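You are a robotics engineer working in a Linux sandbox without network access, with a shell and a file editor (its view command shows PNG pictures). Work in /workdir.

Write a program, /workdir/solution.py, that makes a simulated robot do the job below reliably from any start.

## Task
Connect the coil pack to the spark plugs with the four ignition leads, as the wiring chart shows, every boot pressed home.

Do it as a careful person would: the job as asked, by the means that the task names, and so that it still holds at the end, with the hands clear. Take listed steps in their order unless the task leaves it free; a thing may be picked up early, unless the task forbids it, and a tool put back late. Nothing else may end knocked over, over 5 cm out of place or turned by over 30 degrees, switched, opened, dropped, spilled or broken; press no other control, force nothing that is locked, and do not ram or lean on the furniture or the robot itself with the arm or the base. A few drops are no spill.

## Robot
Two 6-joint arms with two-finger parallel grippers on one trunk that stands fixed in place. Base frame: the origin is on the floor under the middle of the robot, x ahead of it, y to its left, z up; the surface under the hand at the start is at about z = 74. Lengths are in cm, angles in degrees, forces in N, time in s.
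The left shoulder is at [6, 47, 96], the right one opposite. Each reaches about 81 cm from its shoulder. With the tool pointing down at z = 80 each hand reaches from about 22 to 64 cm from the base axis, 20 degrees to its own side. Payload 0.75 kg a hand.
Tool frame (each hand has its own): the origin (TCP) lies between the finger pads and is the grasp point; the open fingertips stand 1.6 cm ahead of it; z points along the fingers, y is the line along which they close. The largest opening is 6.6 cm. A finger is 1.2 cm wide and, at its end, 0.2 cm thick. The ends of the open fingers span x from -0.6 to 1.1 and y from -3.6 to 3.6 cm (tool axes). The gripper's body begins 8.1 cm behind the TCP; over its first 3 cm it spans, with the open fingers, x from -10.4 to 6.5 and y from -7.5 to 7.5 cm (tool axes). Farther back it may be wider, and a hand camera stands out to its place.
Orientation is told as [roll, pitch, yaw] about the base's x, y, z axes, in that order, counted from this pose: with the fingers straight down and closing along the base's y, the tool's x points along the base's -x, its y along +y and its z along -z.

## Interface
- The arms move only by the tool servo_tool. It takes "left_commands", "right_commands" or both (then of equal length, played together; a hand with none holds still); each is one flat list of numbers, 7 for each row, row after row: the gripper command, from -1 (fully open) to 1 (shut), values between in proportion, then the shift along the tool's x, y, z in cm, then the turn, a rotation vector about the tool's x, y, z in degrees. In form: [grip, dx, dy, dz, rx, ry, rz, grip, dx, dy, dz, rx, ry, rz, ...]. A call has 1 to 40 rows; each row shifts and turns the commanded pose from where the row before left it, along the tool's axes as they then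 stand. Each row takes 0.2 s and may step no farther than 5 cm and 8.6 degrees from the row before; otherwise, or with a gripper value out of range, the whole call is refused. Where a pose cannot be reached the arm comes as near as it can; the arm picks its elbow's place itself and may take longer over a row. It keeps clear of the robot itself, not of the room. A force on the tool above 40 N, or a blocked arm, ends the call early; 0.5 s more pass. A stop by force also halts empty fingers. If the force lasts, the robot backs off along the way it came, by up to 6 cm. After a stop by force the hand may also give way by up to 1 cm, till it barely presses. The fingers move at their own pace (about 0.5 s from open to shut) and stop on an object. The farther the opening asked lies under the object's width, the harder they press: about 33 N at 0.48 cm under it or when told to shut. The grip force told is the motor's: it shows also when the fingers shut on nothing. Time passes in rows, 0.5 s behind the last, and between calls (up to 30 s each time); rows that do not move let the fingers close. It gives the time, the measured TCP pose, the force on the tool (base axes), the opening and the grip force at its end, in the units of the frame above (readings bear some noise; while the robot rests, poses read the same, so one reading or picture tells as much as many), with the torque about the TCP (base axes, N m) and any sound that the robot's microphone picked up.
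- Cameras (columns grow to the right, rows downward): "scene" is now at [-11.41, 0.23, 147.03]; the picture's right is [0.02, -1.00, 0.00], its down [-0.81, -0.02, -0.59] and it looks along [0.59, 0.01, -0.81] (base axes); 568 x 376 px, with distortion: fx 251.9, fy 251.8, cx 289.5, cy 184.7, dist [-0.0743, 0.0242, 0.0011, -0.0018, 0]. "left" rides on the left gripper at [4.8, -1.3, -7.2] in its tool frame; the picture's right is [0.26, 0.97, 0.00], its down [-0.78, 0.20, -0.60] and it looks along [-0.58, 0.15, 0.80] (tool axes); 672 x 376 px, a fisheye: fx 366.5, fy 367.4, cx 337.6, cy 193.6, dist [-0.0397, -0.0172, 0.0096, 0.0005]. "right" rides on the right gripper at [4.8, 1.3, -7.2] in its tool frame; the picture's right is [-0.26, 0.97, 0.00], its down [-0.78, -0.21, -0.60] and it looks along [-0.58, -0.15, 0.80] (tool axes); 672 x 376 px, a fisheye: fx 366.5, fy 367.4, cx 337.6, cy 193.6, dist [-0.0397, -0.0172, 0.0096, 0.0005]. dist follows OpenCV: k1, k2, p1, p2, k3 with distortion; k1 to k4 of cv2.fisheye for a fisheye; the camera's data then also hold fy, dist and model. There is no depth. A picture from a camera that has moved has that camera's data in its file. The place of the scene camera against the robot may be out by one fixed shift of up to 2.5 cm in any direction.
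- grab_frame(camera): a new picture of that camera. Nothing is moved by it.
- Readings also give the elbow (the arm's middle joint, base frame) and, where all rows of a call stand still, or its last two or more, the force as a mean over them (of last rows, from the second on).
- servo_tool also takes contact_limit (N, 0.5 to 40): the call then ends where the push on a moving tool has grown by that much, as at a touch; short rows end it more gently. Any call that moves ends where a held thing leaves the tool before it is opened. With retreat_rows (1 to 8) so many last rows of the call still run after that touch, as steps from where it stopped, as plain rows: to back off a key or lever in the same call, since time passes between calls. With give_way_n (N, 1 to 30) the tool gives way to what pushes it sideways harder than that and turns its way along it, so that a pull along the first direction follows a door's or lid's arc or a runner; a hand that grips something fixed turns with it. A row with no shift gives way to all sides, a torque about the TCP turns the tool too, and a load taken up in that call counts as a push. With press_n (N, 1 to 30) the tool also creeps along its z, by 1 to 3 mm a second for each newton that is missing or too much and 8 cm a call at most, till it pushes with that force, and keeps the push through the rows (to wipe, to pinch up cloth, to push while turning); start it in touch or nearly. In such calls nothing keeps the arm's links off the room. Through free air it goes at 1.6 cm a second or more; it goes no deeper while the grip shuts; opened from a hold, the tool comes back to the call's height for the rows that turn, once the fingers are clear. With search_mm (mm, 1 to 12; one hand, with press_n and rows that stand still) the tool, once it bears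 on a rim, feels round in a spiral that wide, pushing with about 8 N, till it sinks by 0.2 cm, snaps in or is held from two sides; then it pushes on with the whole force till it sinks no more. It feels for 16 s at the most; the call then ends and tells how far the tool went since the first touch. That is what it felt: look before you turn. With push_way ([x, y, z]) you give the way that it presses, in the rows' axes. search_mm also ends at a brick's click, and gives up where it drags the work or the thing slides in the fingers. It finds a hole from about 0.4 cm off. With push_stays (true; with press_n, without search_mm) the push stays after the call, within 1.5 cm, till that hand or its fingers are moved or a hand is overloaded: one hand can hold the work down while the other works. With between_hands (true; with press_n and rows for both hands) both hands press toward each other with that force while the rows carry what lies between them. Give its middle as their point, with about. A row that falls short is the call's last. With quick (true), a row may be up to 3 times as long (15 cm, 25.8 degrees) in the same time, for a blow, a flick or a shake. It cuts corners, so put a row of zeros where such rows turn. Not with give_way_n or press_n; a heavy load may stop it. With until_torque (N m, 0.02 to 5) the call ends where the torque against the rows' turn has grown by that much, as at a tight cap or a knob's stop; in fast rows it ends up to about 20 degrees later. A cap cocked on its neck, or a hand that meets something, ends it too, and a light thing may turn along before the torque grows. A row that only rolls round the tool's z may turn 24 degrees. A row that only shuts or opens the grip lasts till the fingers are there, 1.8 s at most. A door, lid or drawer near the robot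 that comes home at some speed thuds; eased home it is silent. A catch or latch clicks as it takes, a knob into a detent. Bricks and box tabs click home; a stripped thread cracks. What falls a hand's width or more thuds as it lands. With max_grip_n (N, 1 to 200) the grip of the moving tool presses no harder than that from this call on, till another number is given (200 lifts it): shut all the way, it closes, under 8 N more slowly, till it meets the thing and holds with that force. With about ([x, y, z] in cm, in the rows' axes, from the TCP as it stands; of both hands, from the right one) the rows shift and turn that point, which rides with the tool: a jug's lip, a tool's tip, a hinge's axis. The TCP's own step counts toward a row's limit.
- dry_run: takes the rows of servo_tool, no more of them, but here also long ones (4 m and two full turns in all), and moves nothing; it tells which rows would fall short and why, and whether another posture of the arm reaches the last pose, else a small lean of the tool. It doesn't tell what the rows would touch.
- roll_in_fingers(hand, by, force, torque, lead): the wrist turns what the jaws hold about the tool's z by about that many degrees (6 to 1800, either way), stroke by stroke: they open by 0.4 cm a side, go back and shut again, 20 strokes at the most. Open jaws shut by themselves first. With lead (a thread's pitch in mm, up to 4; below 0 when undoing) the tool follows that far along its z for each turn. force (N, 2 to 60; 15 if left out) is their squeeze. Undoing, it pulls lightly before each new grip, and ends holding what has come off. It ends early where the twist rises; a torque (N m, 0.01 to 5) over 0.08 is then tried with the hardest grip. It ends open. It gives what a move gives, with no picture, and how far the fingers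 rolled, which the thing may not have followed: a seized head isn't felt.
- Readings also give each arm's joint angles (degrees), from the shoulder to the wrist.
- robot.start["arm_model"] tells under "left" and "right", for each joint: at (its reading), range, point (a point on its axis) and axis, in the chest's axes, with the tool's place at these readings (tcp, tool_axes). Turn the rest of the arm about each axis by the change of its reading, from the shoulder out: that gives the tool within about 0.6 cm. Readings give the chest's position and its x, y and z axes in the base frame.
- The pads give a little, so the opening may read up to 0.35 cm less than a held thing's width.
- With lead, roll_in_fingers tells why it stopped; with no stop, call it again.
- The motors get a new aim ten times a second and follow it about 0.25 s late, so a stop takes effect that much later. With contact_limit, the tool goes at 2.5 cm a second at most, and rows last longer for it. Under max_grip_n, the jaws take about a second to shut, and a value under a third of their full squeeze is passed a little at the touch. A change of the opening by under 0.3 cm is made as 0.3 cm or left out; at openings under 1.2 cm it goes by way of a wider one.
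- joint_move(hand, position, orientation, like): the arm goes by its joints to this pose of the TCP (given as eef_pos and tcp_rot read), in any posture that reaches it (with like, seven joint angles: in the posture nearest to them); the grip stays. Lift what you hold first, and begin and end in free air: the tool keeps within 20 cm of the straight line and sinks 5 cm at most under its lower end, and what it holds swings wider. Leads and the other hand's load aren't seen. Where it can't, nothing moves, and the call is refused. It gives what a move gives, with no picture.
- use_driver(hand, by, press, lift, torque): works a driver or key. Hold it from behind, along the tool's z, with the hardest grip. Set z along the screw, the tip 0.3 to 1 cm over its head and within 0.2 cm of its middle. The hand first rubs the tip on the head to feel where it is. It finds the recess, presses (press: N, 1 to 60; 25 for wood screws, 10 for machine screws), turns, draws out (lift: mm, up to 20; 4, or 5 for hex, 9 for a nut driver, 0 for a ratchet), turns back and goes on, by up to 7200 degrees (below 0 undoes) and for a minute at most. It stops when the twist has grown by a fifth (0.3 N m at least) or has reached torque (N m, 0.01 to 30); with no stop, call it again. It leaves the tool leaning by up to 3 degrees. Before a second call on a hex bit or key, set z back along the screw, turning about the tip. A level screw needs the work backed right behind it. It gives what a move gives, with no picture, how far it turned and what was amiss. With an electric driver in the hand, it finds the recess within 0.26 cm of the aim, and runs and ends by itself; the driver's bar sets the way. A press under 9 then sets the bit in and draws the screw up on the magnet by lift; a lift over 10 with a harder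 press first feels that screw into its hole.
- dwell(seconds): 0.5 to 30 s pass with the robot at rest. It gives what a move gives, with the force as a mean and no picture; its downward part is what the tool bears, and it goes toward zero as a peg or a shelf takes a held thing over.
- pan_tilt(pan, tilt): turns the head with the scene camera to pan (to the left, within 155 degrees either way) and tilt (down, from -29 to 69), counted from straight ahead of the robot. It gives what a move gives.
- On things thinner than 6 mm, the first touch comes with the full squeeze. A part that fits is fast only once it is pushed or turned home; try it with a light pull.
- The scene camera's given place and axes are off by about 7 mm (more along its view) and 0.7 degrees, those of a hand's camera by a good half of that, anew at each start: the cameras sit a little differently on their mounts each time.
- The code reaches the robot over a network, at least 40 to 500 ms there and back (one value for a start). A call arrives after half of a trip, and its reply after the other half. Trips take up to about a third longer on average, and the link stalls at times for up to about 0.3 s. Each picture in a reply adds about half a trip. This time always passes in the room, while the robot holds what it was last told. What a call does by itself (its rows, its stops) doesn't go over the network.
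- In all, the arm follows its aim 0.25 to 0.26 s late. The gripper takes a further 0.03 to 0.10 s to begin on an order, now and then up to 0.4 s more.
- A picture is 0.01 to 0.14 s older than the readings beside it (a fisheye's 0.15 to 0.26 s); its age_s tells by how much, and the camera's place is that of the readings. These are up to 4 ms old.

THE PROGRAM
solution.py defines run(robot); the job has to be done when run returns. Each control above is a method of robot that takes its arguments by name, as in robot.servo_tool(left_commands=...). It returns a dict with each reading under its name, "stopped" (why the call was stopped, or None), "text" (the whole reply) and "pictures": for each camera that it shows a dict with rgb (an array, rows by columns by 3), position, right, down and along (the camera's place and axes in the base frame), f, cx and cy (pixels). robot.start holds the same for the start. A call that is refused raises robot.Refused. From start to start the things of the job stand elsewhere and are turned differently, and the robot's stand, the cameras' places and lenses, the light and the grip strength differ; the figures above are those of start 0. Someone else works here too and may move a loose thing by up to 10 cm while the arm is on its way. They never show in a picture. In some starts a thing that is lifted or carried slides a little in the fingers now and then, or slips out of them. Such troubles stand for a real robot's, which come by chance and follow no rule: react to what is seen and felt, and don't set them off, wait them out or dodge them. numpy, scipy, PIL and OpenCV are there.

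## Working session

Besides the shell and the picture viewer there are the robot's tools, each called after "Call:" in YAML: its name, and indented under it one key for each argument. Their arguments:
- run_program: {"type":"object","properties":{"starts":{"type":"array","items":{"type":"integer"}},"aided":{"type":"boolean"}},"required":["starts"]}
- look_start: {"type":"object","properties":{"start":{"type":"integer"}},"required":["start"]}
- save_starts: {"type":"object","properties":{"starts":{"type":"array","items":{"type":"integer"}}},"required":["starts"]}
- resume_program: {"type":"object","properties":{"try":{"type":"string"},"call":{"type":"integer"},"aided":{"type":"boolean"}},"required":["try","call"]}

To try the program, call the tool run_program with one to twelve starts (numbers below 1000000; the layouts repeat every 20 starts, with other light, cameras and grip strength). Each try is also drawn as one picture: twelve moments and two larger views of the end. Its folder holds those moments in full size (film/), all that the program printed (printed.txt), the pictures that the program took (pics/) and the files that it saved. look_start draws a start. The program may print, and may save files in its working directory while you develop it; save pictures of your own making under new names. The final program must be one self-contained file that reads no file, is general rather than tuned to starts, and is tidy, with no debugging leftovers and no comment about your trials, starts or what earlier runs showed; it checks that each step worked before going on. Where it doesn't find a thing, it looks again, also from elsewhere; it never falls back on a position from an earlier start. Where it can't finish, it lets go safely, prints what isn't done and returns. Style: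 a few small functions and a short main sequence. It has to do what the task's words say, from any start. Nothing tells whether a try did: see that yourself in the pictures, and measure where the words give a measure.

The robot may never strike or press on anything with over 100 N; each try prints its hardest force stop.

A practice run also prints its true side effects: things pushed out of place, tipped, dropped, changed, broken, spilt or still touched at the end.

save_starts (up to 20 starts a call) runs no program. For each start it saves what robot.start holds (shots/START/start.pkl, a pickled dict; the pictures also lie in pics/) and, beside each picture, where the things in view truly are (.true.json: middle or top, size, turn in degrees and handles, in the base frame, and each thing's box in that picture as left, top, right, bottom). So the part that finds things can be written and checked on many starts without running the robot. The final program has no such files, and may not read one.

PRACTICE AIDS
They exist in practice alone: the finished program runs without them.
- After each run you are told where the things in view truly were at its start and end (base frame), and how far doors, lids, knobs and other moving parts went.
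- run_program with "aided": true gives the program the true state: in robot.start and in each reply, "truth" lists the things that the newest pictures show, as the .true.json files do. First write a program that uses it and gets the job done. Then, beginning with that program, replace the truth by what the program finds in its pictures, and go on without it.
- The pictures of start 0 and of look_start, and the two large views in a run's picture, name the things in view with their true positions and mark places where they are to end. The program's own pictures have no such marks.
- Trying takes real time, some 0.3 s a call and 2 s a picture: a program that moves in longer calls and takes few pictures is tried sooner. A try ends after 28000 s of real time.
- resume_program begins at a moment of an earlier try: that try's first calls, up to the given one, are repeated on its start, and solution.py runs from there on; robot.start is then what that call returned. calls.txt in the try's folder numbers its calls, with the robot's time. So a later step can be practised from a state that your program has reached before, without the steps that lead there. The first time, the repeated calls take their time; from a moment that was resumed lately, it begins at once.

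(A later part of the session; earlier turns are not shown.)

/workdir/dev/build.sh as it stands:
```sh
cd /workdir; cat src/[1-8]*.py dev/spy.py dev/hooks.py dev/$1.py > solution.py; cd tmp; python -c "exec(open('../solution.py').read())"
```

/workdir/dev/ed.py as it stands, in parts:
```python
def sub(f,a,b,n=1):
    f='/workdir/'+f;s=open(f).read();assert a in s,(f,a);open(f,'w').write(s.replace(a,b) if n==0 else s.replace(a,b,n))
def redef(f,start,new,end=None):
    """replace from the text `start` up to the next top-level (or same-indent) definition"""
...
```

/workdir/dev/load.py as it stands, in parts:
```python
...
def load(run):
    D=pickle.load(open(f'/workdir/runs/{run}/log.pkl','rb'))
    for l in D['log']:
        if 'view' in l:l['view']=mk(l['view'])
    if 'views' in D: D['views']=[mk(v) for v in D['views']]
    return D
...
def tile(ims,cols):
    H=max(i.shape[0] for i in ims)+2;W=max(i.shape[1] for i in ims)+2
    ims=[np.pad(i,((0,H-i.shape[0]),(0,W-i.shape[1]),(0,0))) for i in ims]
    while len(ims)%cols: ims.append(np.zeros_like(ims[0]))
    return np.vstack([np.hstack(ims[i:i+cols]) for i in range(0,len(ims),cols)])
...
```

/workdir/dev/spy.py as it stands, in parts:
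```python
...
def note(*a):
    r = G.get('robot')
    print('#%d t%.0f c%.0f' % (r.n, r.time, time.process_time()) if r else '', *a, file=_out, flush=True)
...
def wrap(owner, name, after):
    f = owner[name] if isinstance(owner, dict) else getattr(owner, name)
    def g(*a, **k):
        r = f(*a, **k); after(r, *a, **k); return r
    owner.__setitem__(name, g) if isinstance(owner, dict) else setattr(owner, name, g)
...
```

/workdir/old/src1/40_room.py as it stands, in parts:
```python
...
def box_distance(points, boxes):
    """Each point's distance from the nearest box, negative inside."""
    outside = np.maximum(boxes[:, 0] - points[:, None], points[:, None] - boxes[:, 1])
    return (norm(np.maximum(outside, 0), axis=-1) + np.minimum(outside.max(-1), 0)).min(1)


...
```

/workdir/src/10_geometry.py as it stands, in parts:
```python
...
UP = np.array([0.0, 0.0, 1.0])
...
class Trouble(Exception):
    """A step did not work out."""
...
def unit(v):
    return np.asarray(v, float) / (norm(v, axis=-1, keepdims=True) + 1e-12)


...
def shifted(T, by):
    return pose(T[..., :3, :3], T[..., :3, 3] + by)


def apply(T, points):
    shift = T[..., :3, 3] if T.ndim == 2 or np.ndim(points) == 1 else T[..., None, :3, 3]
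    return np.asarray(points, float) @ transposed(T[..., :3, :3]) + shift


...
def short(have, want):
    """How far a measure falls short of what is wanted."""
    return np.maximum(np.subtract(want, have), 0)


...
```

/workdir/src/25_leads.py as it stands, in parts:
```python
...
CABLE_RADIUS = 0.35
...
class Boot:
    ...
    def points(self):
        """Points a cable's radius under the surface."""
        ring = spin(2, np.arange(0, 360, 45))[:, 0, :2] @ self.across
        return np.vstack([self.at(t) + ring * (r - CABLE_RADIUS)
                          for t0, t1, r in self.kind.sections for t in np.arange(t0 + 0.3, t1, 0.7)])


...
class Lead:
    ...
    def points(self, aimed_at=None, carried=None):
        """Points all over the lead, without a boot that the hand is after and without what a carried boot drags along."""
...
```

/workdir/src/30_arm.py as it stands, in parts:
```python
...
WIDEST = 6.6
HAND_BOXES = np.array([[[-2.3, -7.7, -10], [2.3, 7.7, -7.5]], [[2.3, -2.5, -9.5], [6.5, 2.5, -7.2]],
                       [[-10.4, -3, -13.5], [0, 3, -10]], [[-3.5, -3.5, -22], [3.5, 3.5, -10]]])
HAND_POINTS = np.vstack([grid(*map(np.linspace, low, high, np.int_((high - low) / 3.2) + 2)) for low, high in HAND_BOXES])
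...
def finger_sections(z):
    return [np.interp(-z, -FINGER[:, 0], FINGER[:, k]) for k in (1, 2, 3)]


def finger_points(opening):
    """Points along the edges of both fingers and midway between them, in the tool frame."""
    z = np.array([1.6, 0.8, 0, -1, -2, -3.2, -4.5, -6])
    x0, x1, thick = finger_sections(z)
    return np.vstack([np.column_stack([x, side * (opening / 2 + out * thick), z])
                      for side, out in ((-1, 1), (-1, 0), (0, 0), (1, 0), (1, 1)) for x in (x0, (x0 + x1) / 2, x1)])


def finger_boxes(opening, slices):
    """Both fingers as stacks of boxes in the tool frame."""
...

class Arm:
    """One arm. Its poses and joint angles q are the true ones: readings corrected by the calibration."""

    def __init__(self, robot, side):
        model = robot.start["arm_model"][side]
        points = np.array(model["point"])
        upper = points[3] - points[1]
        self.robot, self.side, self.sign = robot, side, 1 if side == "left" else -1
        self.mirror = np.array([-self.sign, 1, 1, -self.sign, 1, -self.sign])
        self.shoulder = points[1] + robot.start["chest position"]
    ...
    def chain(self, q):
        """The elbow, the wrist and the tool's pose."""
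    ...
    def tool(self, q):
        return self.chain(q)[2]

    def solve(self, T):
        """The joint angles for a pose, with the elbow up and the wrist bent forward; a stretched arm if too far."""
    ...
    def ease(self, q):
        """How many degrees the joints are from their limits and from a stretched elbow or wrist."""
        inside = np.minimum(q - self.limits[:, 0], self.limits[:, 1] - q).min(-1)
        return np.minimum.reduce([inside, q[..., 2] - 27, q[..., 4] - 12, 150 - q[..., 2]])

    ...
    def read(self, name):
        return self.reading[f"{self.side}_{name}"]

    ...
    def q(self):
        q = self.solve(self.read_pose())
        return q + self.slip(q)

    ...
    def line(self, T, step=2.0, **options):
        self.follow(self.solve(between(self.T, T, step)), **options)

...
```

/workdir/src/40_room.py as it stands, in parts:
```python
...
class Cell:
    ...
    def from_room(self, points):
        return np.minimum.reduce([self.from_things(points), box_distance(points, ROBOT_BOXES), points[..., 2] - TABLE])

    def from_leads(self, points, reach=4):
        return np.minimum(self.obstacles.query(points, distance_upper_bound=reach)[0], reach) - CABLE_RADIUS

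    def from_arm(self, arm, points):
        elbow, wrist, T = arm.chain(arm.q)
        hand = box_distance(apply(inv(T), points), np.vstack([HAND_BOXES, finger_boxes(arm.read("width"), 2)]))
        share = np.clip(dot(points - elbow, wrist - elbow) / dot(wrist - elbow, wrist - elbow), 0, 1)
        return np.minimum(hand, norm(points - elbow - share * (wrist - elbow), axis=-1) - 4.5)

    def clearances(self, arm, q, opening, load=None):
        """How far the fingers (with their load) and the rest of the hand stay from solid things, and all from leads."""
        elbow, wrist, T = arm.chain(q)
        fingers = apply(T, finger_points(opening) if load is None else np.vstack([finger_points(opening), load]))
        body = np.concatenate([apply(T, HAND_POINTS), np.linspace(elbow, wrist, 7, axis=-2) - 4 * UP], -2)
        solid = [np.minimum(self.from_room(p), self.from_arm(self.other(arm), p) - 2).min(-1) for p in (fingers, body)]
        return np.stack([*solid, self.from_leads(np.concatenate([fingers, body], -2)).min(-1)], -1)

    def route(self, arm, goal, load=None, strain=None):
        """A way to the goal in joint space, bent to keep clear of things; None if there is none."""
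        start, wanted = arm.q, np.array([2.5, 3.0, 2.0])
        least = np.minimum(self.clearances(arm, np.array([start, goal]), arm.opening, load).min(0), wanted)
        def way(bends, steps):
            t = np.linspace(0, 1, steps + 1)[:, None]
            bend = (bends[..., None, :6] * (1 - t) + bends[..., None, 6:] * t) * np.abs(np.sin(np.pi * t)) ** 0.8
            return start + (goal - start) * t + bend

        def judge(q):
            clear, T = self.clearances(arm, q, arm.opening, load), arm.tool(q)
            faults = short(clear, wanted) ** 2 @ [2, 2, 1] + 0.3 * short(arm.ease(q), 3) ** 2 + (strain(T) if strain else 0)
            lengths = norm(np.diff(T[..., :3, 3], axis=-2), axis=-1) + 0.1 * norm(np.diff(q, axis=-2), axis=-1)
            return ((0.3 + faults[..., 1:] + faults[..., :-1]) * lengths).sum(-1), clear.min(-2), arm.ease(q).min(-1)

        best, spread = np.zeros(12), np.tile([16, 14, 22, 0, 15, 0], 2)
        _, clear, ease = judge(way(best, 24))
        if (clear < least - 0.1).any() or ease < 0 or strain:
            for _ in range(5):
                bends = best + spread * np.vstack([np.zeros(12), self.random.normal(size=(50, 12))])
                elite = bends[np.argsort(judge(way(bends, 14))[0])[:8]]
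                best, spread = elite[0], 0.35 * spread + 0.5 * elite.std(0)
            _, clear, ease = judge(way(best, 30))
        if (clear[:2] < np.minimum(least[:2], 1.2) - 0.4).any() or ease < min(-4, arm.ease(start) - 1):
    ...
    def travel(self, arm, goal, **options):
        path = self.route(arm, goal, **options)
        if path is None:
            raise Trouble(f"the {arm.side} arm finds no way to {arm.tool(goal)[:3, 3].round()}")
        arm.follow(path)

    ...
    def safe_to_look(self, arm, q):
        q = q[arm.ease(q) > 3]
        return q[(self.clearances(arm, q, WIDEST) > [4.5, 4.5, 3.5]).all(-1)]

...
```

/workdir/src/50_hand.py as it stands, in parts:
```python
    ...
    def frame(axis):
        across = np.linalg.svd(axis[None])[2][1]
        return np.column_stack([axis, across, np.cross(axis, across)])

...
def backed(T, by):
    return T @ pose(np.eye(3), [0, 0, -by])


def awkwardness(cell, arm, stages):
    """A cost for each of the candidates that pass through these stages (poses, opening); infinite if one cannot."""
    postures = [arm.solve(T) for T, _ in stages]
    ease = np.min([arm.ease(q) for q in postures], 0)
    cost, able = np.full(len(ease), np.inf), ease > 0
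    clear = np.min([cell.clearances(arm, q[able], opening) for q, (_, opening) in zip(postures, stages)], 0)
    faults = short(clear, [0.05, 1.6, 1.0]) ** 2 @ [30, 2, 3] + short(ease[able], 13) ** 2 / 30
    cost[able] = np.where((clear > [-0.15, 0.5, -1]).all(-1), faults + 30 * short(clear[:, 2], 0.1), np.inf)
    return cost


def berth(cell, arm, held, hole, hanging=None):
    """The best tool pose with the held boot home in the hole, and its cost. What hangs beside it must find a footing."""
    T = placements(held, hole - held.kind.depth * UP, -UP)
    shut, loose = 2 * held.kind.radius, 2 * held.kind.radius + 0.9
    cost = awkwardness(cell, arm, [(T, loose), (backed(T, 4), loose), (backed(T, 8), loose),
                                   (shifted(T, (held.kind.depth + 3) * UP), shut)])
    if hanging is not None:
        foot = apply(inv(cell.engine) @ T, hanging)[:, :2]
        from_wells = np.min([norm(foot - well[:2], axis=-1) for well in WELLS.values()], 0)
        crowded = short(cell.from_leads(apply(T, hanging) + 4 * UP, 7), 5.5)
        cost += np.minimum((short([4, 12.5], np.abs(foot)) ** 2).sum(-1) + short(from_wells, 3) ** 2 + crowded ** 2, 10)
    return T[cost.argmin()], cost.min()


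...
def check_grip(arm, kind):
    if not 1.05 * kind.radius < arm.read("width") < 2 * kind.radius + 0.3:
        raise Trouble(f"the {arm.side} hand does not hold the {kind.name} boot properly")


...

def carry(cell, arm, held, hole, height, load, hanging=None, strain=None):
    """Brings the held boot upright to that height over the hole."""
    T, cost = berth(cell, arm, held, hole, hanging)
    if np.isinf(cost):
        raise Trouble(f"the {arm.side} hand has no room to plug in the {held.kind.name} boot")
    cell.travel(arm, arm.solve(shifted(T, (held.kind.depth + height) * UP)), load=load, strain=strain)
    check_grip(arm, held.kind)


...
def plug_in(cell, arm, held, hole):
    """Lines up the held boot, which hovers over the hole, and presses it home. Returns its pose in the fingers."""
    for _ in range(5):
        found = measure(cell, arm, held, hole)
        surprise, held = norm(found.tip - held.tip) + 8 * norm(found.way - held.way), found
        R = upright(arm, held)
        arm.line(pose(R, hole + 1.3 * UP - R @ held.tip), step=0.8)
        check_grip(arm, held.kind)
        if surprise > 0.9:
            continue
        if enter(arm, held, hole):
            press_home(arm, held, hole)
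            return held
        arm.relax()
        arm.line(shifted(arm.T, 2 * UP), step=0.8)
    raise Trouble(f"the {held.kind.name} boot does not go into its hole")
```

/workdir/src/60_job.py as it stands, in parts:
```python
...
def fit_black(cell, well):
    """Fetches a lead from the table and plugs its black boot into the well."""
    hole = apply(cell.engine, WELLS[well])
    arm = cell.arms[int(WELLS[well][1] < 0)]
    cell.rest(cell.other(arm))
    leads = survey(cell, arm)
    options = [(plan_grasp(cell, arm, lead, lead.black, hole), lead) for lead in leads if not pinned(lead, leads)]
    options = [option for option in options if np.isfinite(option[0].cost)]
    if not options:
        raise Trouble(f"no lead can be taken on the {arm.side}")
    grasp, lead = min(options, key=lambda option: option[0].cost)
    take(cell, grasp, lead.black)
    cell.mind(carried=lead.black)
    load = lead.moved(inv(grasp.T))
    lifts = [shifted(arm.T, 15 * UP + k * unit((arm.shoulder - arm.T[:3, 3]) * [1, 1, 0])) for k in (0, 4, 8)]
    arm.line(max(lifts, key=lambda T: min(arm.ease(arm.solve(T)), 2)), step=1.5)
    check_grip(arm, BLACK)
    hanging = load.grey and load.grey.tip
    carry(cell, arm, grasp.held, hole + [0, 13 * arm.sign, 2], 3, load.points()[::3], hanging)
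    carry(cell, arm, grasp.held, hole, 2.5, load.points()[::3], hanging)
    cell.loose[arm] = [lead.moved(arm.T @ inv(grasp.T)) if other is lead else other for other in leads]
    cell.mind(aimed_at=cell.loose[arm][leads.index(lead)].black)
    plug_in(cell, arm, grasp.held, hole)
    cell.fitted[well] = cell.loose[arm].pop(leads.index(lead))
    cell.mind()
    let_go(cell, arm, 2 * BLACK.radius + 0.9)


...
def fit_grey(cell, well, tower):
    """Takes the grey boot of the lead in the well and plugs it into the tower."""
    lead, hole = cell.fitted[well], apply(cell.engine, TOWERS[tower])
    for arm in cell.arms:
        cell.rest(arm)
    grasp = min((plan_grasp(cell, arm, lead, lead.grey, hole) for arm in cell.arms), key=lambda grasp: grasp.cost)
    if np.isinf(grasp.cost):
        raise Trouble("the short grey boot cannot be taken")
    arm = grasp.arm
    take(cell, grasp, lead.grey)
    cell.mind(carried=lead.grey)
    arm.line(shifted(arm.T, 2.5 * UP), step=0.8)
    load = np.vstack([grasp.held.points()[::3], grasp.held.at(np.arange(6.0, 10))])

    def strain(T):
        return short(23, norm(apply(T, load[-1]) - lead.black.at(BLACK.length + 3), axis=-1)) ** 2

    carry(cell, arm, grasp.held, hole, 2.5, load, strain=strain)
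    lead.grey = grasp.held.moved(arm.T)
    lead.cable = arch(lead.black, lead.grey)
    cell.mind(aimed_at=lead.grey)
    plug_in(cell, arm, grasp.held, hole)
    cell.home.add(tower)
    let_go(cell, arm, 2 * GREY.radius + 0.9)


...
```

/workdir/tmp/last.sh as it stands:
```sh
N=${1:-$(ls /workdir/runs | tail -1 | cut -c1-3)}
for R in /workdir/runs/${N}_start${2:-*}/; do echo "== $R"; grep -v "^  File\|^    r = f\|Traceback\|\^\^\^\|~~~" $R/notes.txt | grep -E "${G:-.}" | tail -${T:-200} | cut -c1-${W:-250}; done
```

View /workdir/tmp/b.png

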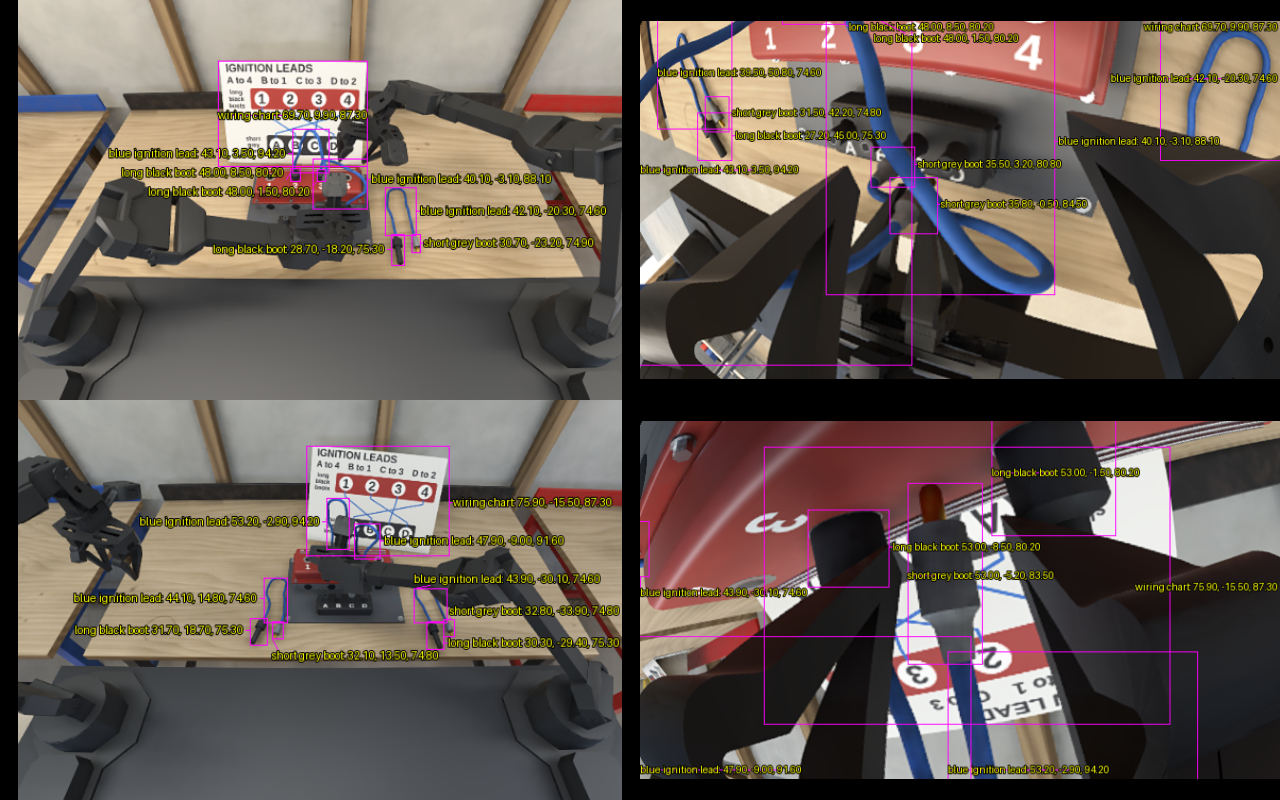

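View /workdir/tmp/a.png

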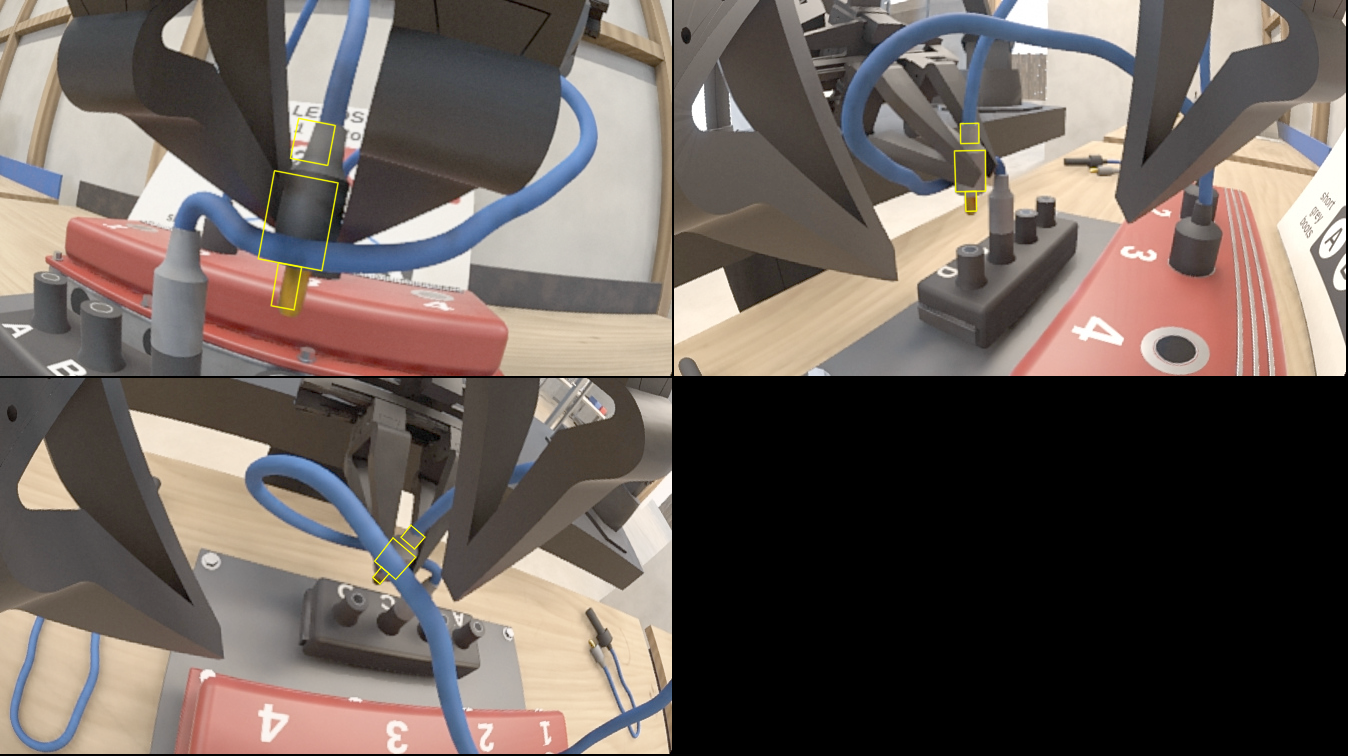

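```bash
cd /workdir; python - <<'E'
exec(open('dev/ed.py').read())
redef('src/30_arm.py','def finger_points','''def finger_points(opening):
    """Points along the edges of both fingers, in the tool frame."""
    z = np.array([1.6, 0.8, 0, -1, -2, -3.2, -4.5, -6])
    x0, x1, thick = finger_sections(z)
    return np.vstack([np.column_stack([x, side * (opening / 2 + out * thick), z])
                      for side in (-1, 1) for x in (x0, x1) for out in (0, 1)])
''')
sub('src/30_arm.py','''class Arm:
''','''def hand_boxes(opening):
    """The hand as boxes in the tool frame, with the gap between its fingers filled."""
    one, other = np.split(finger_boxes(opening, 5), 2)
    return np.vstack([HAND_BOXES, np.stack([other[:, 0], one[:, 1]], 1)])


class Arm:
''')
sub('src/25_leads.py','np.arange(0, 360, 45))[:, 0, :2]','np.arange(0, 360, 60))[:, 0, :2]')
sub('src/25_leads.py','np.arange(t0 + 0.3, t1, 0.7)','np.linspace(t0 + 0.3, t1 - 0.3, int(t1 - t0) + 1)')
sub('src/40_room.py',"np.vstack([HAND_BOXES, finger_boxes(arm.read(\"width\"), 2)]))","hand_boxes(arm.read(\"width\")))")
redef('src/40_room.py','    def clearances','''    def clearances(self, arm, q, opening, load=None):
        """How far the fingers (with their load) and the rest of the hand stay from solid things, and all from leads."""
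        elbow, wrist, T = arm.chain(q)
        carried = apply(T, np.zeros((0, 3)) if load is None else load)
        forearm = np.linspace(elbow, wrist, 7, axis=-2) - 4 * UP
        parts = np.hstack([apply(T, finger_points(opening)), carried]), np.hstack([apply(T, HAND_POINTS), forearm])
        solid = [np.minimum(self.from_room(p), self.from_arm(self.other(arm), p) - 2).min(-1) for p in parts]
        near = self.obstacles.data[cKDTree(apply(T, [0, 0, -8])).query(self.obstacles.data)[0] < 15]
        hand = box_distance(apply(inv(T), near), hand_boxes(opening)).min(-1, initial=4) - CABLE_RADIUS
        return np.stack([*solid, np.minimum(hand, self.from_leads(np.hstack([carried, forearm])).min(-1))], -1)
''')
sub('src/40_room.py','''            clear, T = self.clearances(arm, q, arm.opening, load), arm.tool(q)
            faults = short(clear, wanted) ** 2 @ [2, 2, 1] + 0.3''','''            clear = self.clearances(arm, q.reshape(-1, 6), arm.opening, load).reshape(*q.shape[:-1], 3)
            T = arm.tool(q)
            faults = short(clear, wanted) ** 2 @ [2, 2, 1] + 0.3''')
sub('src/40_room.py','''            for _ in range(5):
                bends = best + spread * np.vstack([np.zeros(12), self.random.normal(size=(50, 12))])
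                elite = bends[np.argsort(judge(way(bends, 14))[0])[:8]]
                best, spread = elite[0], 0.35 * spread + 0.5 * elite.std(0)
''','''            for count in (120, 60, 50, 40, 40, 40):
                bends = best + spread * np.vstack([np.zeros(12), self.random.normal(size=(count, 12))])
                elite = bends[np.argsort(judge(way(bends, 14))[0])[:8]]
                best, spread = elite[0], 0.35 * spread + 0.5 * elite.std(0)
''')
sub('src/40_room.py','np.tile([16, 14, 22, 0, 15, 0], 2)','np.tile([18, 16, 26, 15, 18, 15], 2)')
redef('src/50_hand.py','def carry','''def carry(cell, arm, held, hole, load, hanging=None, strain=None):
    """Brings the held boot upright over the hole, fingers first."""
    T, cost = berth(cell, arm, held, hole, hanging)
    if np.isinf(cost):
        raise Trouble(f"the {arm.side} hand has no room to plug in the {held.kind.name} boot")
    T = shifted(T, (held.kind.depth + 2.5) * UP)
    cell.travel(arm, arm.solve(lead_in(T)), load=load, strain=strain)
    arm.line(T, step=1.2)
    check_grip(arm, held.kind)
''')
sub('src/50_hand.py','''def awkwardness(''','''def lead_in(T):
    """The pose from which a hand comes in to hover at the pose T."""
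    return shifted(T, 1.5 * UP - 6 * unit(T[..., :3, 2] * [1, 1, 0]))


def awkwardness(''')
sub('src/50_hand.py','''    cost = awkwardness(cell, arm, [(T, loose), (backed(T, 4), loose), (backed(T, 8), loose),
                                   (shifted(T, (held.kind.depth + 3) * UP), shut)])
''','''    hover = shifted(T, (held.kind.depth + 2.5) * UP)
    cost = awkwardness(cell, arm, [(T, loose), (backed(T, 6), loose), (hover, shut), (lead_in(hover), shut)])
''')
sub('src/50_hand.py','''    cost, able = np.full(len(ease), np.inf), ease > 0
''','''    cost, able = np.full(len(ease), np.inf), ease > 0
    if not able.any():
        return cost
''')
sub('src/60_job.py','''    carry(cell, arm, grasp.held, hole + [0, 13 * arm.sign, 2], 3, load.points()[::3], hanging)
    carry(cell, arm, grasp.held, hole, 2.5, load''','''    carry(cell, arm, grasp.held, hole, load''')
sub('src/60_job.py','hole, 2.5, load, strain','hole, load, strain')
sub('src/60_job.py','"3241"','"2314"')
sub('src/40_room.py','''        q = q[arm.ease(q) > 3]
        return q[(self.clearances(arm, q, WIDEST) > [4.5, 4.5, 3.5]).all(-1)]''','''        q = q[arm.ease(q) > 3]
        return q[(self.clearances(arm, q, WIDEST) > [4.5, 4.5, 3]).all(-1)] if len(q) else q''')
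s=open('dev/hooks.py').read()
s+='''
def _routed(r,cell,arm,goal,load=None,strain=None):
    if r is None: note('  route none',arm.side);return
    c=cell.clearances(arm,r,arm.opening,load).min(0)
    if load is not None or c[2]<0.8: note('  route',arm.side,len(r),'clear',c,'ease %.0f'%arm.ease(r).min(),'strain %.1f'%(strain(arm.tool(r)).max() if strain else 0),'top %.0f'%arm.tool(r)[:,2,3].max())
wrap(Cell,'route',_routed)
'''
open('dev/hooks.py','w').write(s)
E
sh dev/build.sh exp12
```

```text
(no output)
```

Call:
run_program:
  starts: [8,1,2]
  aided: true

```text
start 8: the program ran to its end; ended at 1378 s after 628 calls; force stops 0; side effects: none; picture: runs/024_start8/film.png
truly, at the start (base frame, cm): blue ignition lead middle [39.5, 50.8, 74.6]; long black boot middle [27.2, 45.0, 75.3], turned -55.0 degrees; short grey boot middle [31.5, 42.2, 74.8], turned -55.0 degrees; blue ignition lead middle [47.3, 26.5, 74.6]; long black boot middle [34.5, 30.8, 75.3], turned -98.0 degrees; short grey boot middle [35.5, 25.7, 74.8], turned -99.0 degrees; blue ignition lead middle [41.9, -21.4, 74.6]; long black boot middle [28.7, -18.1, 75.3], turned -94.0 degrees; short grey boot middle [30.3, -23.0, 74.8], turned -94.0 degrees; blue ignition lead middle [36.3, -40.0, 74.6]; long black boot middle [25.7, -31.5, 75.3], turned -119.0 degrees; short grey boot middle [25.1, -36.6, 74.8], turned -119.0 degrees; wiring chart middle [69.7, 9.9, 87.3], turned -91.0 degrees
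truly, at the end (base frame, cm): blue ignition lead middle [42.0, 10.9, 92.4]; long black boot middle [48.0, 15.5, 80.2], turned -157.0 degrees; short grey boot middle [35.5, 6.8, 80.8], turned 123.0 degrees; blue ignition lead middle [41.3, 5.4, 92.2]; long black boot middle [48.0, 8.5, 80.2], turned -74.0 degrees; short grey boot middle [35.5, -0.4, 80.8], turned -135.0 degrees; blue ignition lead middle [40.8, 3.7, 91.6]; long black boot middle [48.0, 1.5, 80.2], turned -15.0 degrees; short grey boot middle [35.5, 3.2, 80.8], turned -96.0 degrees; blue ignition lead middle [41.0, 2.5, 91.0]; long black boot middle [48.0, -5.5, 80.2], turned -20.0 degrees; short grey boot middle [35.5, 10.3, 80.8], turned -102.0 degrees

start 1: the program ran to its end; ended at 779 s after 418 calls; force stops 0; side effects: none; picture: runs/024_start1/film.png
truly, at the start (base frame, cm): blue ignition lead middle [58.3, 25.9, 74.6]; long black boot middle [45.0, 28.3, 75.3], turned -90.0 degrees; short grey boot middle [46.9, 23.5, 74.8], turned -90.0 degrees; blue ignition lead middle [44.1, 14.8, 74.6]; long black boot middle [31.7, 18.7, 75.3], turned -107.0 degrees; short grey boot middle [32.1, 13.5, 74.8], turned -107.0 degrees; blue ignition lead middle [43.9, -30.1, 74.6]; long black boot middle [30.3, -29.4, 75.3], turned -83.0 degrees; short grey boot middle [32.8, -33.9, 74.8], turned -83.0 degrees; blue ignition lead middle [53.0, -42.6, 74.6]; long black boot middle [40.1, -38.3, 75.3], turned -99.0 degrees; short grey boot middle [41.3, -43.3, 74.8], turned -99.0 degrees
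truly, at the end (base frame, cm): blue ignition lead middle [45.9, -6.2, 92.4]; long black boot middle [53.0, -1.5, 80.2], turned -117.0 degrees; short grey boot middle [40.5, -10.4, 80.8], turned -141.0 degrees; blue ignition lead middle [53.8, 5.9, 95.1]; long black boot middle [53.0, 5.5, 82.6], turned -91.0 degrees; short grey boot middle [55.0, 5.0, 83.5], turned -87.0 degrees; blue ignition lead middle [43.9, -28.9, 74.6]; long black boot middle [30.3, -29.5, 75.3], turned -78.0 degrees; short grey boot middle [33.4, -34.1, 74.9], turned -76.0 degrees; blue ignition lead middle [46.8, -4.9, 91.6]; long black boot middle [53.0, -8.5, 80.2], turned -20.0 degrees; short grey boot middle [40.5, -6.8, 80.9], turned -135.0 degrees

start 2: the program ran to its end; ended at 588 s after 319 calls; force stops 0; side effects: ht coil is still touched; picture: runs/024_start2/film.png
truly, at the start (base frame, cm): blue ignition lead middle [52.0, 30.6, 74.6]; long black boot middle [38.6, 28.5, 75.3], turned -71.0 degrees; short grey boot middle [41.9, 24.6, 74.8], turned -71.0 degrees; blue ignition lead middle [46.2, 11.1, 74.5]; long black boot middle [34.6, 17.4, 75.3], turned -114.0 degrees; short grey boot middle [34.3, 12.2, 74.8], turned -115.0 degrees; blue ignition lead middle [46.2, -32.1, 74.6]; long black boot middle [32.8, -34.1, 75.3], turned -71.0 degrees; short grey boot middle [36.2, -37.9, 74.8], turned -72.0 degrees; blue ignition lead middle [51.5, -46.2, 74.6]; long black boot middle [38.0, -46.6, 75.3], turned -78.0 degrees; short grey boot middle [40.8, -50.9, 74.8], turned -79.0 degrees; wiring chart middle [70.5, -7.5, 87.3], turned -81.0 degrees
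truly, at the end (base frame, cm): blue ignition lead middle [41.3, -10.3, 92.4]; long black boot middle [48.0, -6.5, 80.2], turned -116.0 degrees; short grey boot middle [35.5, -15.4, 80.8], turned -136.0 degrees; blue ignition lead middle [46.2, 11.1, 74.5]; long black boot middle [34.6, 17.4, 75.3], turned -114.0 degrees; short grey boot middle [34.3, 12.2, 74.8], turned -115.0 degrees; blue ignition lead middle [46.1, -31.6, 74.6]; long black boot middle [32.8, -34.1, 75.3], turned -69.0 degrees; short grey boot middle [36.3, -38.0, 74.9], turned -68.0 degrees; blue ignition lead middle [41.1, -12.0, 92.8]; long black boot middle [48.0, -13.5, 80.2], turned 18.0 degrees; short grey boot middle [35.1, -12.7, 82.6], turned -132.0 degrees; wiring chart middle [70.5, -7.5, 87.3], turned -81.0 degrees
```

```bash
cd /workdir; W=150 sh tmp/last.sh | grep -v "MARK\|took\|snap\|survey\|in_hole\|again.*\[\|entered True\|wiring" | sed 's/ true .*//'
```

```text
== /workdir/runs/024_start1/
#76 t137 c26  plan left 1.7 head 180 pitch 68 q[21. 53. 68.  8. 80. 18.] [0.93 0.   0.37] 0.7
#76 t137 c26  plan left 1.8 head -179 pitch 61 q[37. 46. 84. 18. 75.  8.] [0.88 0.   0.47] 1.2
#87 t169 c27   route left 33 clear [4.5  8.36 3.65] ease 20 strain 0.0 top 93
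#89 t178 c27  carried head -25 pitch 23 q[  54.   44.   79. -103.   27.  117.] [-0.19  0.28  1.25] w 1.63
#97 t188 c29  measured 12 [0, 1, 1] [-0.11  0.12  0.05] [-0.   -0.03  0.01] 0.52 at [-0.04  0.32  1.29] [-0.02 -0.01 -1.  ]
#115 t214 c29  pressed True [ 0.59 -0.24 -4.93] [ 0.09 -0.07 -0.99] [1.5, 3.8, 27.5]
#136 t252 c38 inspected 18 [black [53.16 -1.58 76.74] [ 0.04  0.   -1.  ] s0.52 ->  grey [53.52 -5.53 81.51] [ 0.21  0.02 -0.98] s0.55 n37 top102]
#138 t263 c38  plan left 4.0 head -16 pitch 26 q[ 58.  58.  58. -81.  38.  94.] [0.8 0.  0.6] 0.7
#138 t263 c38  plan right 0.1 head 28 pitch 26 q[  47.   40.   96. -135.   25.  141.] [0.8 0.  0.6] 0.7
#152 t281 c39   route right 18 clear [1.74 2.77 2.61] ease 11 strain 0.0 top 89
#154 t288 c39  carried head -1 pitch 38 q[ 63.  29. 106. -75.  47. 120.] [-0.13 -0.25  1.99] w 1.56
#162 t299 c41  measured 22 [0, 1, 1] [-0.02 -0.06 -0.13] [-0.01 -0.02  0.01] 0.60 at [-0.2  -0.28  2.09] [-0.   -0.03 -1.  ]
#182 t323 c41  pressed True [ 0.23  0.1  -1.49] [ 0.05  0.03 -1.  ] [-3.3, -6.7, 27.8]
#197 t344 c47 inspected 26 [black [52.87 -1.83 76.84] [-0.   -0.03 -1.  ] s0.55 ->  grey [ 40.4  -10.43  78.77] [-0.02  0.01 -1.  ] s0.50 n37 top99]
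#216 t388 c59  plan right 0.8 head 171 pitch 51 q[ 7. 51. 79. 10. 88. 12.] [0.78 0.   0.63] 0.7
#216 t388 c59  plan right 1.0 head -173 pitch 51 q[26. 43. 96. 12. 78. 12.] [0.78 0.   0.63] 0.7
#224 t410 c60   route right 31 clear [ 3.24 10.81  3.65] ease 14 strain 0.0 top 92
#226 t418 c60  carried head 71 pitch 40 q[ 30.  34.  86.  61.  35. -85.] [-0.45 -0.38  1.39] w 1.63
#234 t431 c62  measured 36 [0, 1, 1] [-0.03 -0.01  0.04] [ 0.   -0.01 -0.01] 0.64 at [-0.38 -0.31  1.4 ] [-0.01 -0.03 -1.  ]
#253 t457 c62  pressed True [ 0.23  0.53 -4.76] [ 0.04  0.07 -1.  ] [1.9, 3.7, 19.0]
#274 t492 c70 inspected 42 [black [53.16 -8.57 76.76] [ 0.04  0.01 -1.  ] s0.46 ->  grey [56.84 -8.95 81.43] [-0.02  0.06 -1.  ] s0.55 n37 top102]
#276 t505 c70  plan left inf 
#276 t505 c70  plan right 1.2 head 88 pitch 40 q[ 24.  52.  61.  56.  56. -91.] [0.73 0.   0.68] 0.7
#290 t521 c71   route right 58 clear [1.11 4.38 2.17] ease 10 strain 0.0 top 102
#293 t536 c71  carried head -31 pitch 43 q[ 65.  45.  72. -48.  76. 113.] [-0.06 -0.43  1.62] w 1.33
#301 t550 c73  measured 46 [0, 1, 1] [-0.01  0.1  -0.25] [ 0.01  0.07 -0.02] 0.43 at [-0.16 -0.26  1.8 ] [ 0.01  0.06 -1.  ]
#320 t578 c73  pressed True [ 0.18 -0.02 -1.35] [ 0.05 -0.   -1.  ] [-4.2, -4.9, 33.1]
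#335 t602 c78 inspected 50 [black [52.96 -8.66 76.78] [ 0.01 -0.01 -1.  ] s0.56 ->  grey [40.4  -6.84 78.9 ] [-0.01  0.02 -1.  ] s0.52 n37 top98]
#354 t647 c93  plan left 0.7 head 175 pitch 69 q[40. 42. 90. 13. 66. 14.] [0.93 0.   0.37] 0.7
#366 t678 c93   route left 29 clear [3.88 9.61 1.88] ease 30 strain 0.0 top 92
#368 t686 c93  carried head -5 pitch 23 q[ 55.  41.  85. -92.  45. 117.] [-0.29  0.38  1.51] w 1.63
#376 t699 c95  measured 60 [0, 1, 0] [ 0.02  0.25 -0.04] [ 0.01  0.04 -0.03] 0.51 at [-0.3   0.6   1.52] [-0.05  0.05 -1.  ]
#395 t729 c95  pressed False [ 0.43 -0.48 -2.62] [ 0.08 -0.08 -0.99] [11.6, -3.1, 37.1]
#416 t767 c104 inspected 66 [black [53.08  5.35 79.1 ] [ 0.03 -0.   -1.  ] s0.42 -> None n37 top103]
    grasp = min((plan_grasp(cell, arm, lead, lead.grey, hole) for arm in cell.arms), key=lambda grasp: grasp.cost)
    grasp = min((plan_grasp(cell, arm, lead, lead.grey, hole) for arm in cell.arms), key=lambda grasp: grasp.cost)
    kind, best = boot.kind, Grasp(arm, None, None, np.inf)
AttributeError: 'NoneType' object has no attribute 'kind'
== /workdir/runs/024_start2/
#76 t149 c25  plan left 0.3 head -161 pitch 62 q[17. 43. 91. 17. 70. 27.] [0.88 0.   0.47] 0.7
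#76 t149 c25  plan left 1.7 head 156 pitch 63 q[41. 52. 71.  8. 83. 15.] [0.88 0.   0.47] 0.7
#84 t176 c26   route left 31 clear [3.35 8.75 3.65] ease 22 strain 0.0 top 92
#86 t185 c26  carried head -25 pitch 29 q[ 61.  45.  72. -78.  32.  95.] [-0.31  0.42  1.21] w 1.64
#95 t204 c28  measured 12 [0, 1, 1] [-0.06 -0.05  0.09] [ 0.   -0.01 -0.01] 0.68 at [-0.21  0.3   1.25] [-0.03  0.01 -1.  ]
#116 t234 c28  pressed True [ 0.76 -0.7  -4.86] [ 0.12 -0.1  -0.99] [1.2, 2.6, 34.0]
#137 t270 c36 inspected 18 [black [48.17 -6.09 76.76] [ 0.02 -0.01 -1.  ] s0.49 ->  grey [47.2  -9.86 81.49] [ 0.04  0.01 -1.  ] s0.66 n37 top102]
#139 t281 c36  plan left 2.7 head -28 pitch 29 q[ 62.  55.  63. -80.  30.  94.] [0.87 0.   0.5 ] 0.7
#139 t281 c37  plan right 0.0 head 21 pitch 35 q[  51.   30.  108. -110.   26.  130.] [0.8 0.  0.6] 0.7
#148 t295 c38   route right 13 clear [2.05 5.49 2.73] ease 13 strain 0.0 top 89
#150 t300 c38  carried head -0 pitch 38 q[ 67.  21. 121. -79.  48. 130.] [-0.14 -0.15  2.28] w 1.52
#158 t312 c39  measured 22 [0, 1, 1] [ 0.09  0.14 -0.15] [ 0.03  0.04 -0.04] 0.53 at [-0.26  0.06  2.27] [-0.06  0.03 -1.  ]
#169 t326 c39  pressed True [ 0.05  0.17 -1.39] [ 0.01  0.01 -1.  ] [-3.1, -2.5, 16.9]
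#184 t345 c44 inspected 26 [black [48.23 -6.09 76.8 ] [ 0.03 -0.   -1.  ] s0.58 ->  grey [ 35.61 -15.07  78.8 ] [-0.02 -0.02 -1.  ] s0.54 n37 top99]
#203 t387 c58  plan right 3.2 head -175 pitch 54 q[20. 42. 95.  9. 78. -7.] [0.82 0.   0.57] 1.2
#203 t387 c59  plan right 0.2 head -168 pitch 51 q[ 5. 48. 85. -5. 86. -5.] [0.78 0.   0.63] 0.7
#212 t416 c59   route right 29 clear [ 2.98 10.77  3.65] ease 15 strain 0.0 top 92
#214 t424 c59  carried head 111 pitch 39 q[  22.   40.   75.   53.   74. -108.] [-0.25 -0.37  1.8 ] w 1.66
#222 t439 c61  measured 36 [0, 1, 0] [ 0.2  -0.02  0.02] [ 0.01  0.01 -0.01] 0.77 at [-0.15 -0.45  1.64] [-0.01 -0.03 -1.  ]
#242 t463 c61  pressed True [ 0.03  0.25 -4.95] [-0.01  0.03 -1.  ] [-7.4, -5.2, 27.0]
#263 t499 c69 inspected 42 [black [ 48.23 -13.18  76.71] [ 0.02 -0.02 -1.  ] s0.46 ->  grey [ 51.35 -11.17  81.47] [-0.04  0.01 -1.  ] s0.49 n37 top10
#265 t515 c69  plan left inf 
#265 t515 c69  plan right 2.3 head 106 pitch 36 q[  22.   51.   66.   58.   71. -107.] [0.8 0.  0.6] 0.7
#275 t528 c70   route right 65 clear [2.09 4.55 1.18] ease 13 strain 0.0 top 96
#278 t545 c71  carried head -51 pitch 37 q[ 68.  46.  74. -44.  92. 129.] [-0.23 -0.41  1.62] w 1.38
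#286 t556 c72  measured 46 [0, 0, 1] [ 0.17 -0.25  0.07] [ 0.01  0.05 -0.01] 0.50 at [-0.45 -0.56  1.45] [ 0.01  0.02 -1.  ]
#300 t569 c72  entered False [ 0.08 -0.01 -0.09] [ 0.01 -0.01 -1.  ] [0.4, 5.9, 11.0]
#310 t578 c74  measured 49 [0, 0, 0] [-0.12  0.86 -0.51] [ 0.01 -0.04 -0.01] 0.54 at [0.36 0.5  1.3 ] [-0.03 -0.05 -1.  ]
    plug_in(cell, arm, grasp.held, hole)
    found = measure(cell, arm, held, hole)
    raise Trouble(f"the {held.kind.name} boot is not seen in the fingers")
<run_path>.Trouble: the short grey boot is not seen in the fingers
== /workdir/runs/024_start8/
#76 t172 c25  plan left 0.1 head -144 pitch 55 q[-12.  30. 124.  16.  59.  12.] [0.82 0.   0.57] 0.7
#76 t172 c25  plan left 0.0 head 173 pitch 55 q[23. 44. 90.  9. 79. 11.] [0.82 0.   0.57] 0.7
#85 t204 c26   route left 27 clear [ 4.5  11.03  3.65] ease 20 strain 0.0 top 93
#87 t213 c26  carried head 21 pitch 36 q[ 59.  41.  74. -60.  68. 105.] [-0.37  0.18  1.68] w 1.58
#95 t228 c28  measured 12 [0, 1, 1] [ 0.02 -0.11  0.3 ] [-0. -0.  0.] 0.64 at [-0.09  0.13  1.5 ] [-0.01  0.01 -1.  ]
#113 t256 c28  pressed True [ 0.21 -0.12 -4.87] [ 0.01  0.   -1.  ] [-2.1, -0.3, 24.9]
#134 t296 c36 inspected 18 [black [48.15  8.77 76.79] [ 0.02  0.01 -1.  ] s0.56 ->  grey [50.14  5.52 81.51] [-0.    0.05 -1.  ] s0.58 n37 top102]
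#136 t309 c36  plan left 2.4 head 19 pitch 29 q[ 60.  55.  62. -67.  68. 107.] [0.87 0.   0.5 ] 0.7
#136 t309 c36  plan right 0.0 head 73 pitch 34 q[ 43.  50.  68.  68.  26. -83.] [0.8 0.  0.6] 0.7
#149 t328 c37   route right 54 clear [1.2  3.38 2.68] ease 14 strain 0.0 top 93
#152 t344 c37  carried head -1 pitch 38 q[ 74.  40.  85. -64.  58. 111.] [-0.   -0.28  1.84] w 1.34
#160 t357 c39  measured 22 [0, 1, 1] [0.08 0.07 0.11] [ 0.    0.04 -0.  ] 0.63 at [ 0.04 -0.18  1.71] [-0.01  0.02 -1.  ]
#176 t384 c39  pressed True [ 0.19  0.15 -1.45] [ 0.04  0.02 -1.  ] [-4.4, -6.0, 29.1]
#191 t412 c45 inspected 26 [black [48.14  8.76 76.76] [ 0.02  0.01 -1.  ] s0.59 ->  grey [35.64 -0.28 78.85] [-0.03  0.01 -1.  ] s0.43 n37 top99]
#210 t470 c56  plan right 0.7 head 152 pitch 51 q[ 13.  33. 120.  28.  61.  20.] [0.78 0.   0.63] 0.7
#210 t470 c56  plan right 0.6 head 176 pitch 51 q[36. 47. 87. 24. 79. 28.] [0.78 0.   0.63] 0.7
#218 t498 c57   route right 34 clear [ 3.45 10.83  3.65] ease 21 strain 0.0 top 92
#220 t508 c57  carried head 76 pitch 40 q[ 41.  39.  77.  54.  32. -73.] [-0.36 -0.38  1.39] w 1.58
#228 t523 c59  measured 36 [0, 1, 0] [ 0.09  0.01 -0.1 ] [ 0. -0. -0.] 0.74 at [-0.39 -0.48  1.4 ] [-0.01 -0.02 -1.  ]
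#247 t554 c59  pressed True [ 0.24  0.47 -4.88] [ 0.04  0.07 -1.  ] [-3.8, -1.1, 27.1]
#268 t597 c67 inspected 42 [black [48.2   1.7  76.76] [ 0.01  0.01 -1.  ] s0.51 ->  grey [52.   1.7 81.5] [-0.02  0.05 -1.  ] s0.53 n37 top102]
#270 t612 c67  plan left 4.6 head -99 pitch 33 q[ 30.  57.  55.  64.  61. -97.] [0.87 0.   0.5 ] 1.2
#270 t612 c67  plan right 2.4 head 79 pitch 35 q[ 37.  50.  67.  68.  36. -89.] [0.8 0.  0.6] 0.7
#284 t634 c69   route right 56 clear [1.25 3.31 1.71] ease 14 strain 0.0 top 96
#287 t649 c69  carried head -6 pitch 38 q[ 75.  49.  68. -58.  67. 106.] [ 0.07 -0.41  1.82] w 1.55
#295 t662 c70  measured 46 [0, 1, 1] [ 0.11  0.19 -0.12] [ 0.01  0.07 -0.02] 0.54 at [-0.06 -0.18  1.8 ] [-0.03  0.05 -1.  ]
#317 t697 c70  pressed True [ 0.28  0.17 -1.4 ] [ 0.04  0.03 -1.  ] [-3.9, -4.0, 31.4]
#332 t721 c75 inspected 50 [black [48.2   1.55 76.81] [ 0.02 -0.02 -1.  ] s0.55 ->  grey [35.53  3.11 78.81] [-0.02 -0.   -1.  ] s0.44 n37 top99]
#351 t769 c86  plan left 0.0 head -144 pitch 55 q[-12.  30. 123.  16.  60.  12.] [0.82 0.   0.57] 0.7
#359 t795 c87   route left 38 clear [ 4.59 13.02  3.65] ease 30 strain 0.0 top 92
#361 t806 c87  carried head -70 pitch 36 q[  23.   22.  109.   82.   37. -112.] [-0.34  0.21  2.06] w 1.58
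#369 t827 c89  measured 60 [0, 1, 1] [-0.07  0.12  0.2 ] [-0.   -0.    0.01] 0.73 at [-0.13  0.04  2.01] [-0.01  0.   -1.  ]
#393 t864 c89  pressed True [ 0.45 -0.56 -4.83] [ 0.05 -0.07 -1.  ] [-7.6, 4.0, 34.9]
#415 t911 c98 inspected 66 [black [48.   15.67 76.75] [-0.    0.01 -1.  ] s0.45 ->  grey [44.76 13.78 81.47] [ 0.03  0.02 -1.  ] s0.72 n37 top102]
#417 t925 c98  plan left 0.0 head 12 pitch 35 q[ 59.  34. 101. -74.  54. 122.] [0.8 0.  0.6] 0.7
#417 t925 c98  plan right 45.0 head 27 pitch 35 q[ 66.  61.  46. -55.  40.  73.] [0.8 0.  0.6] 1.2
#432 t947 c100   route left 71 clear [2.38 5.83 1.57] ease 13 strain 0.0 top 91
#435 t966 c100  carried head -75 pitch 38 q[  44.   21.  121.  111.   26. -133.] [-0.07  0.5   2.07] w 1.54
#444 t988 c102  measured 70 [1, 1, 0] [-0.04 -0.    0.01] [ 0.01 -0.02 -0.01] 0.65 at [-0.05  0.42  2.09] [-0.03  0.01 -1.  ]
#461 t1015 c102  pressed True [ 0.15 -0.43 -1.51] [ 0.05 -0.07 -1.  ] [-5.4, 4.8, 30.8]
#476 t1046 c108 inspected 74 [black [48.07 15.7  76.76] [ 0.01  0.01 -1.  ] s0.57 ->  grey [35.55  6.86 78.83] [-0.02 -0.01 -1.  ] s0.62 n37 top99]
#496 t1097 c118  plan right 0.2 head 152 pitch 62 q[ 17.  27. 126.  26.  50.  25.] [0.88 0.   0.47] 0.7
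#504 t1122 c119   route right 46 clear [ 4.53 12.48  3.65] ease 19 strain 0.0 top 93
#507 t1135 c119  carried head 65 pitch 29 q[  36.   29.  101.  108.   26. -125.] [-0.26 -0.32  1.74] w 1.57
#516 t1158 c121  measured 84 [0, 0, 1] [ 0.08 -0.02  0.03] [ 0.01  0.01 -0.02] 0.74 at [-0.22 -0.33  1.66] [-0.02 -0.03 -1.  ]
#539 t1193 c121  pressed True [ 0.44  0.73 -4.79] [ 0.06  0.09 -0.99] [-5.1, -2.4, 31.5]
#560 t1237 c129 inspected 90 [black [48.35 -5.03 76.87] [ 0.03  0.04 -1.  ] s0.36 ->  grey [51.49 -6.14 81.38] [-0.07  0.01 -1.  ] s0.46 n37 top102]
#562 t1248 c130  plan left inf 
#562 t1248 c130  plan right 6.1 head 97 pitch 36 q[ 27.  50.  67.  62.  60. -98.] [0.8 0.  0.6] 1.2
#576 t1269 c131   route right 57 clear [1.34 5.7  1.86] ease 15 strain 1.5 top 99
#579 t1285 c131  carried head 9 pitch 38 q[ 76.  55.  56. -57.  60.  93.] [ 0.05 -0.53  1.54] w 1.32
#587 t1301 c133  measured 94 [0, 1, 1] [ 0.06  0.16 -0.28] [-0.01  0.05  0.01] 0.50 at [-0.21 -0.39  1.67] [-0.01  0.04 -1.  ]
#611 t1334 c133  pressed True [ 0.1   0.19 -1.43] [ 0.01  0.01 -1.  ] [-2.7, -10.1, 20.8]
#626 t1364 c139 inspected 98 [black [48.28 -5.47 76.81] [ 0.02 -0.03 -1.  ] s0.52 ->  grey [35.54 10.43 78.89] [ 0.01  0.04 -1.  ] s0.37 n36 top97]
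```

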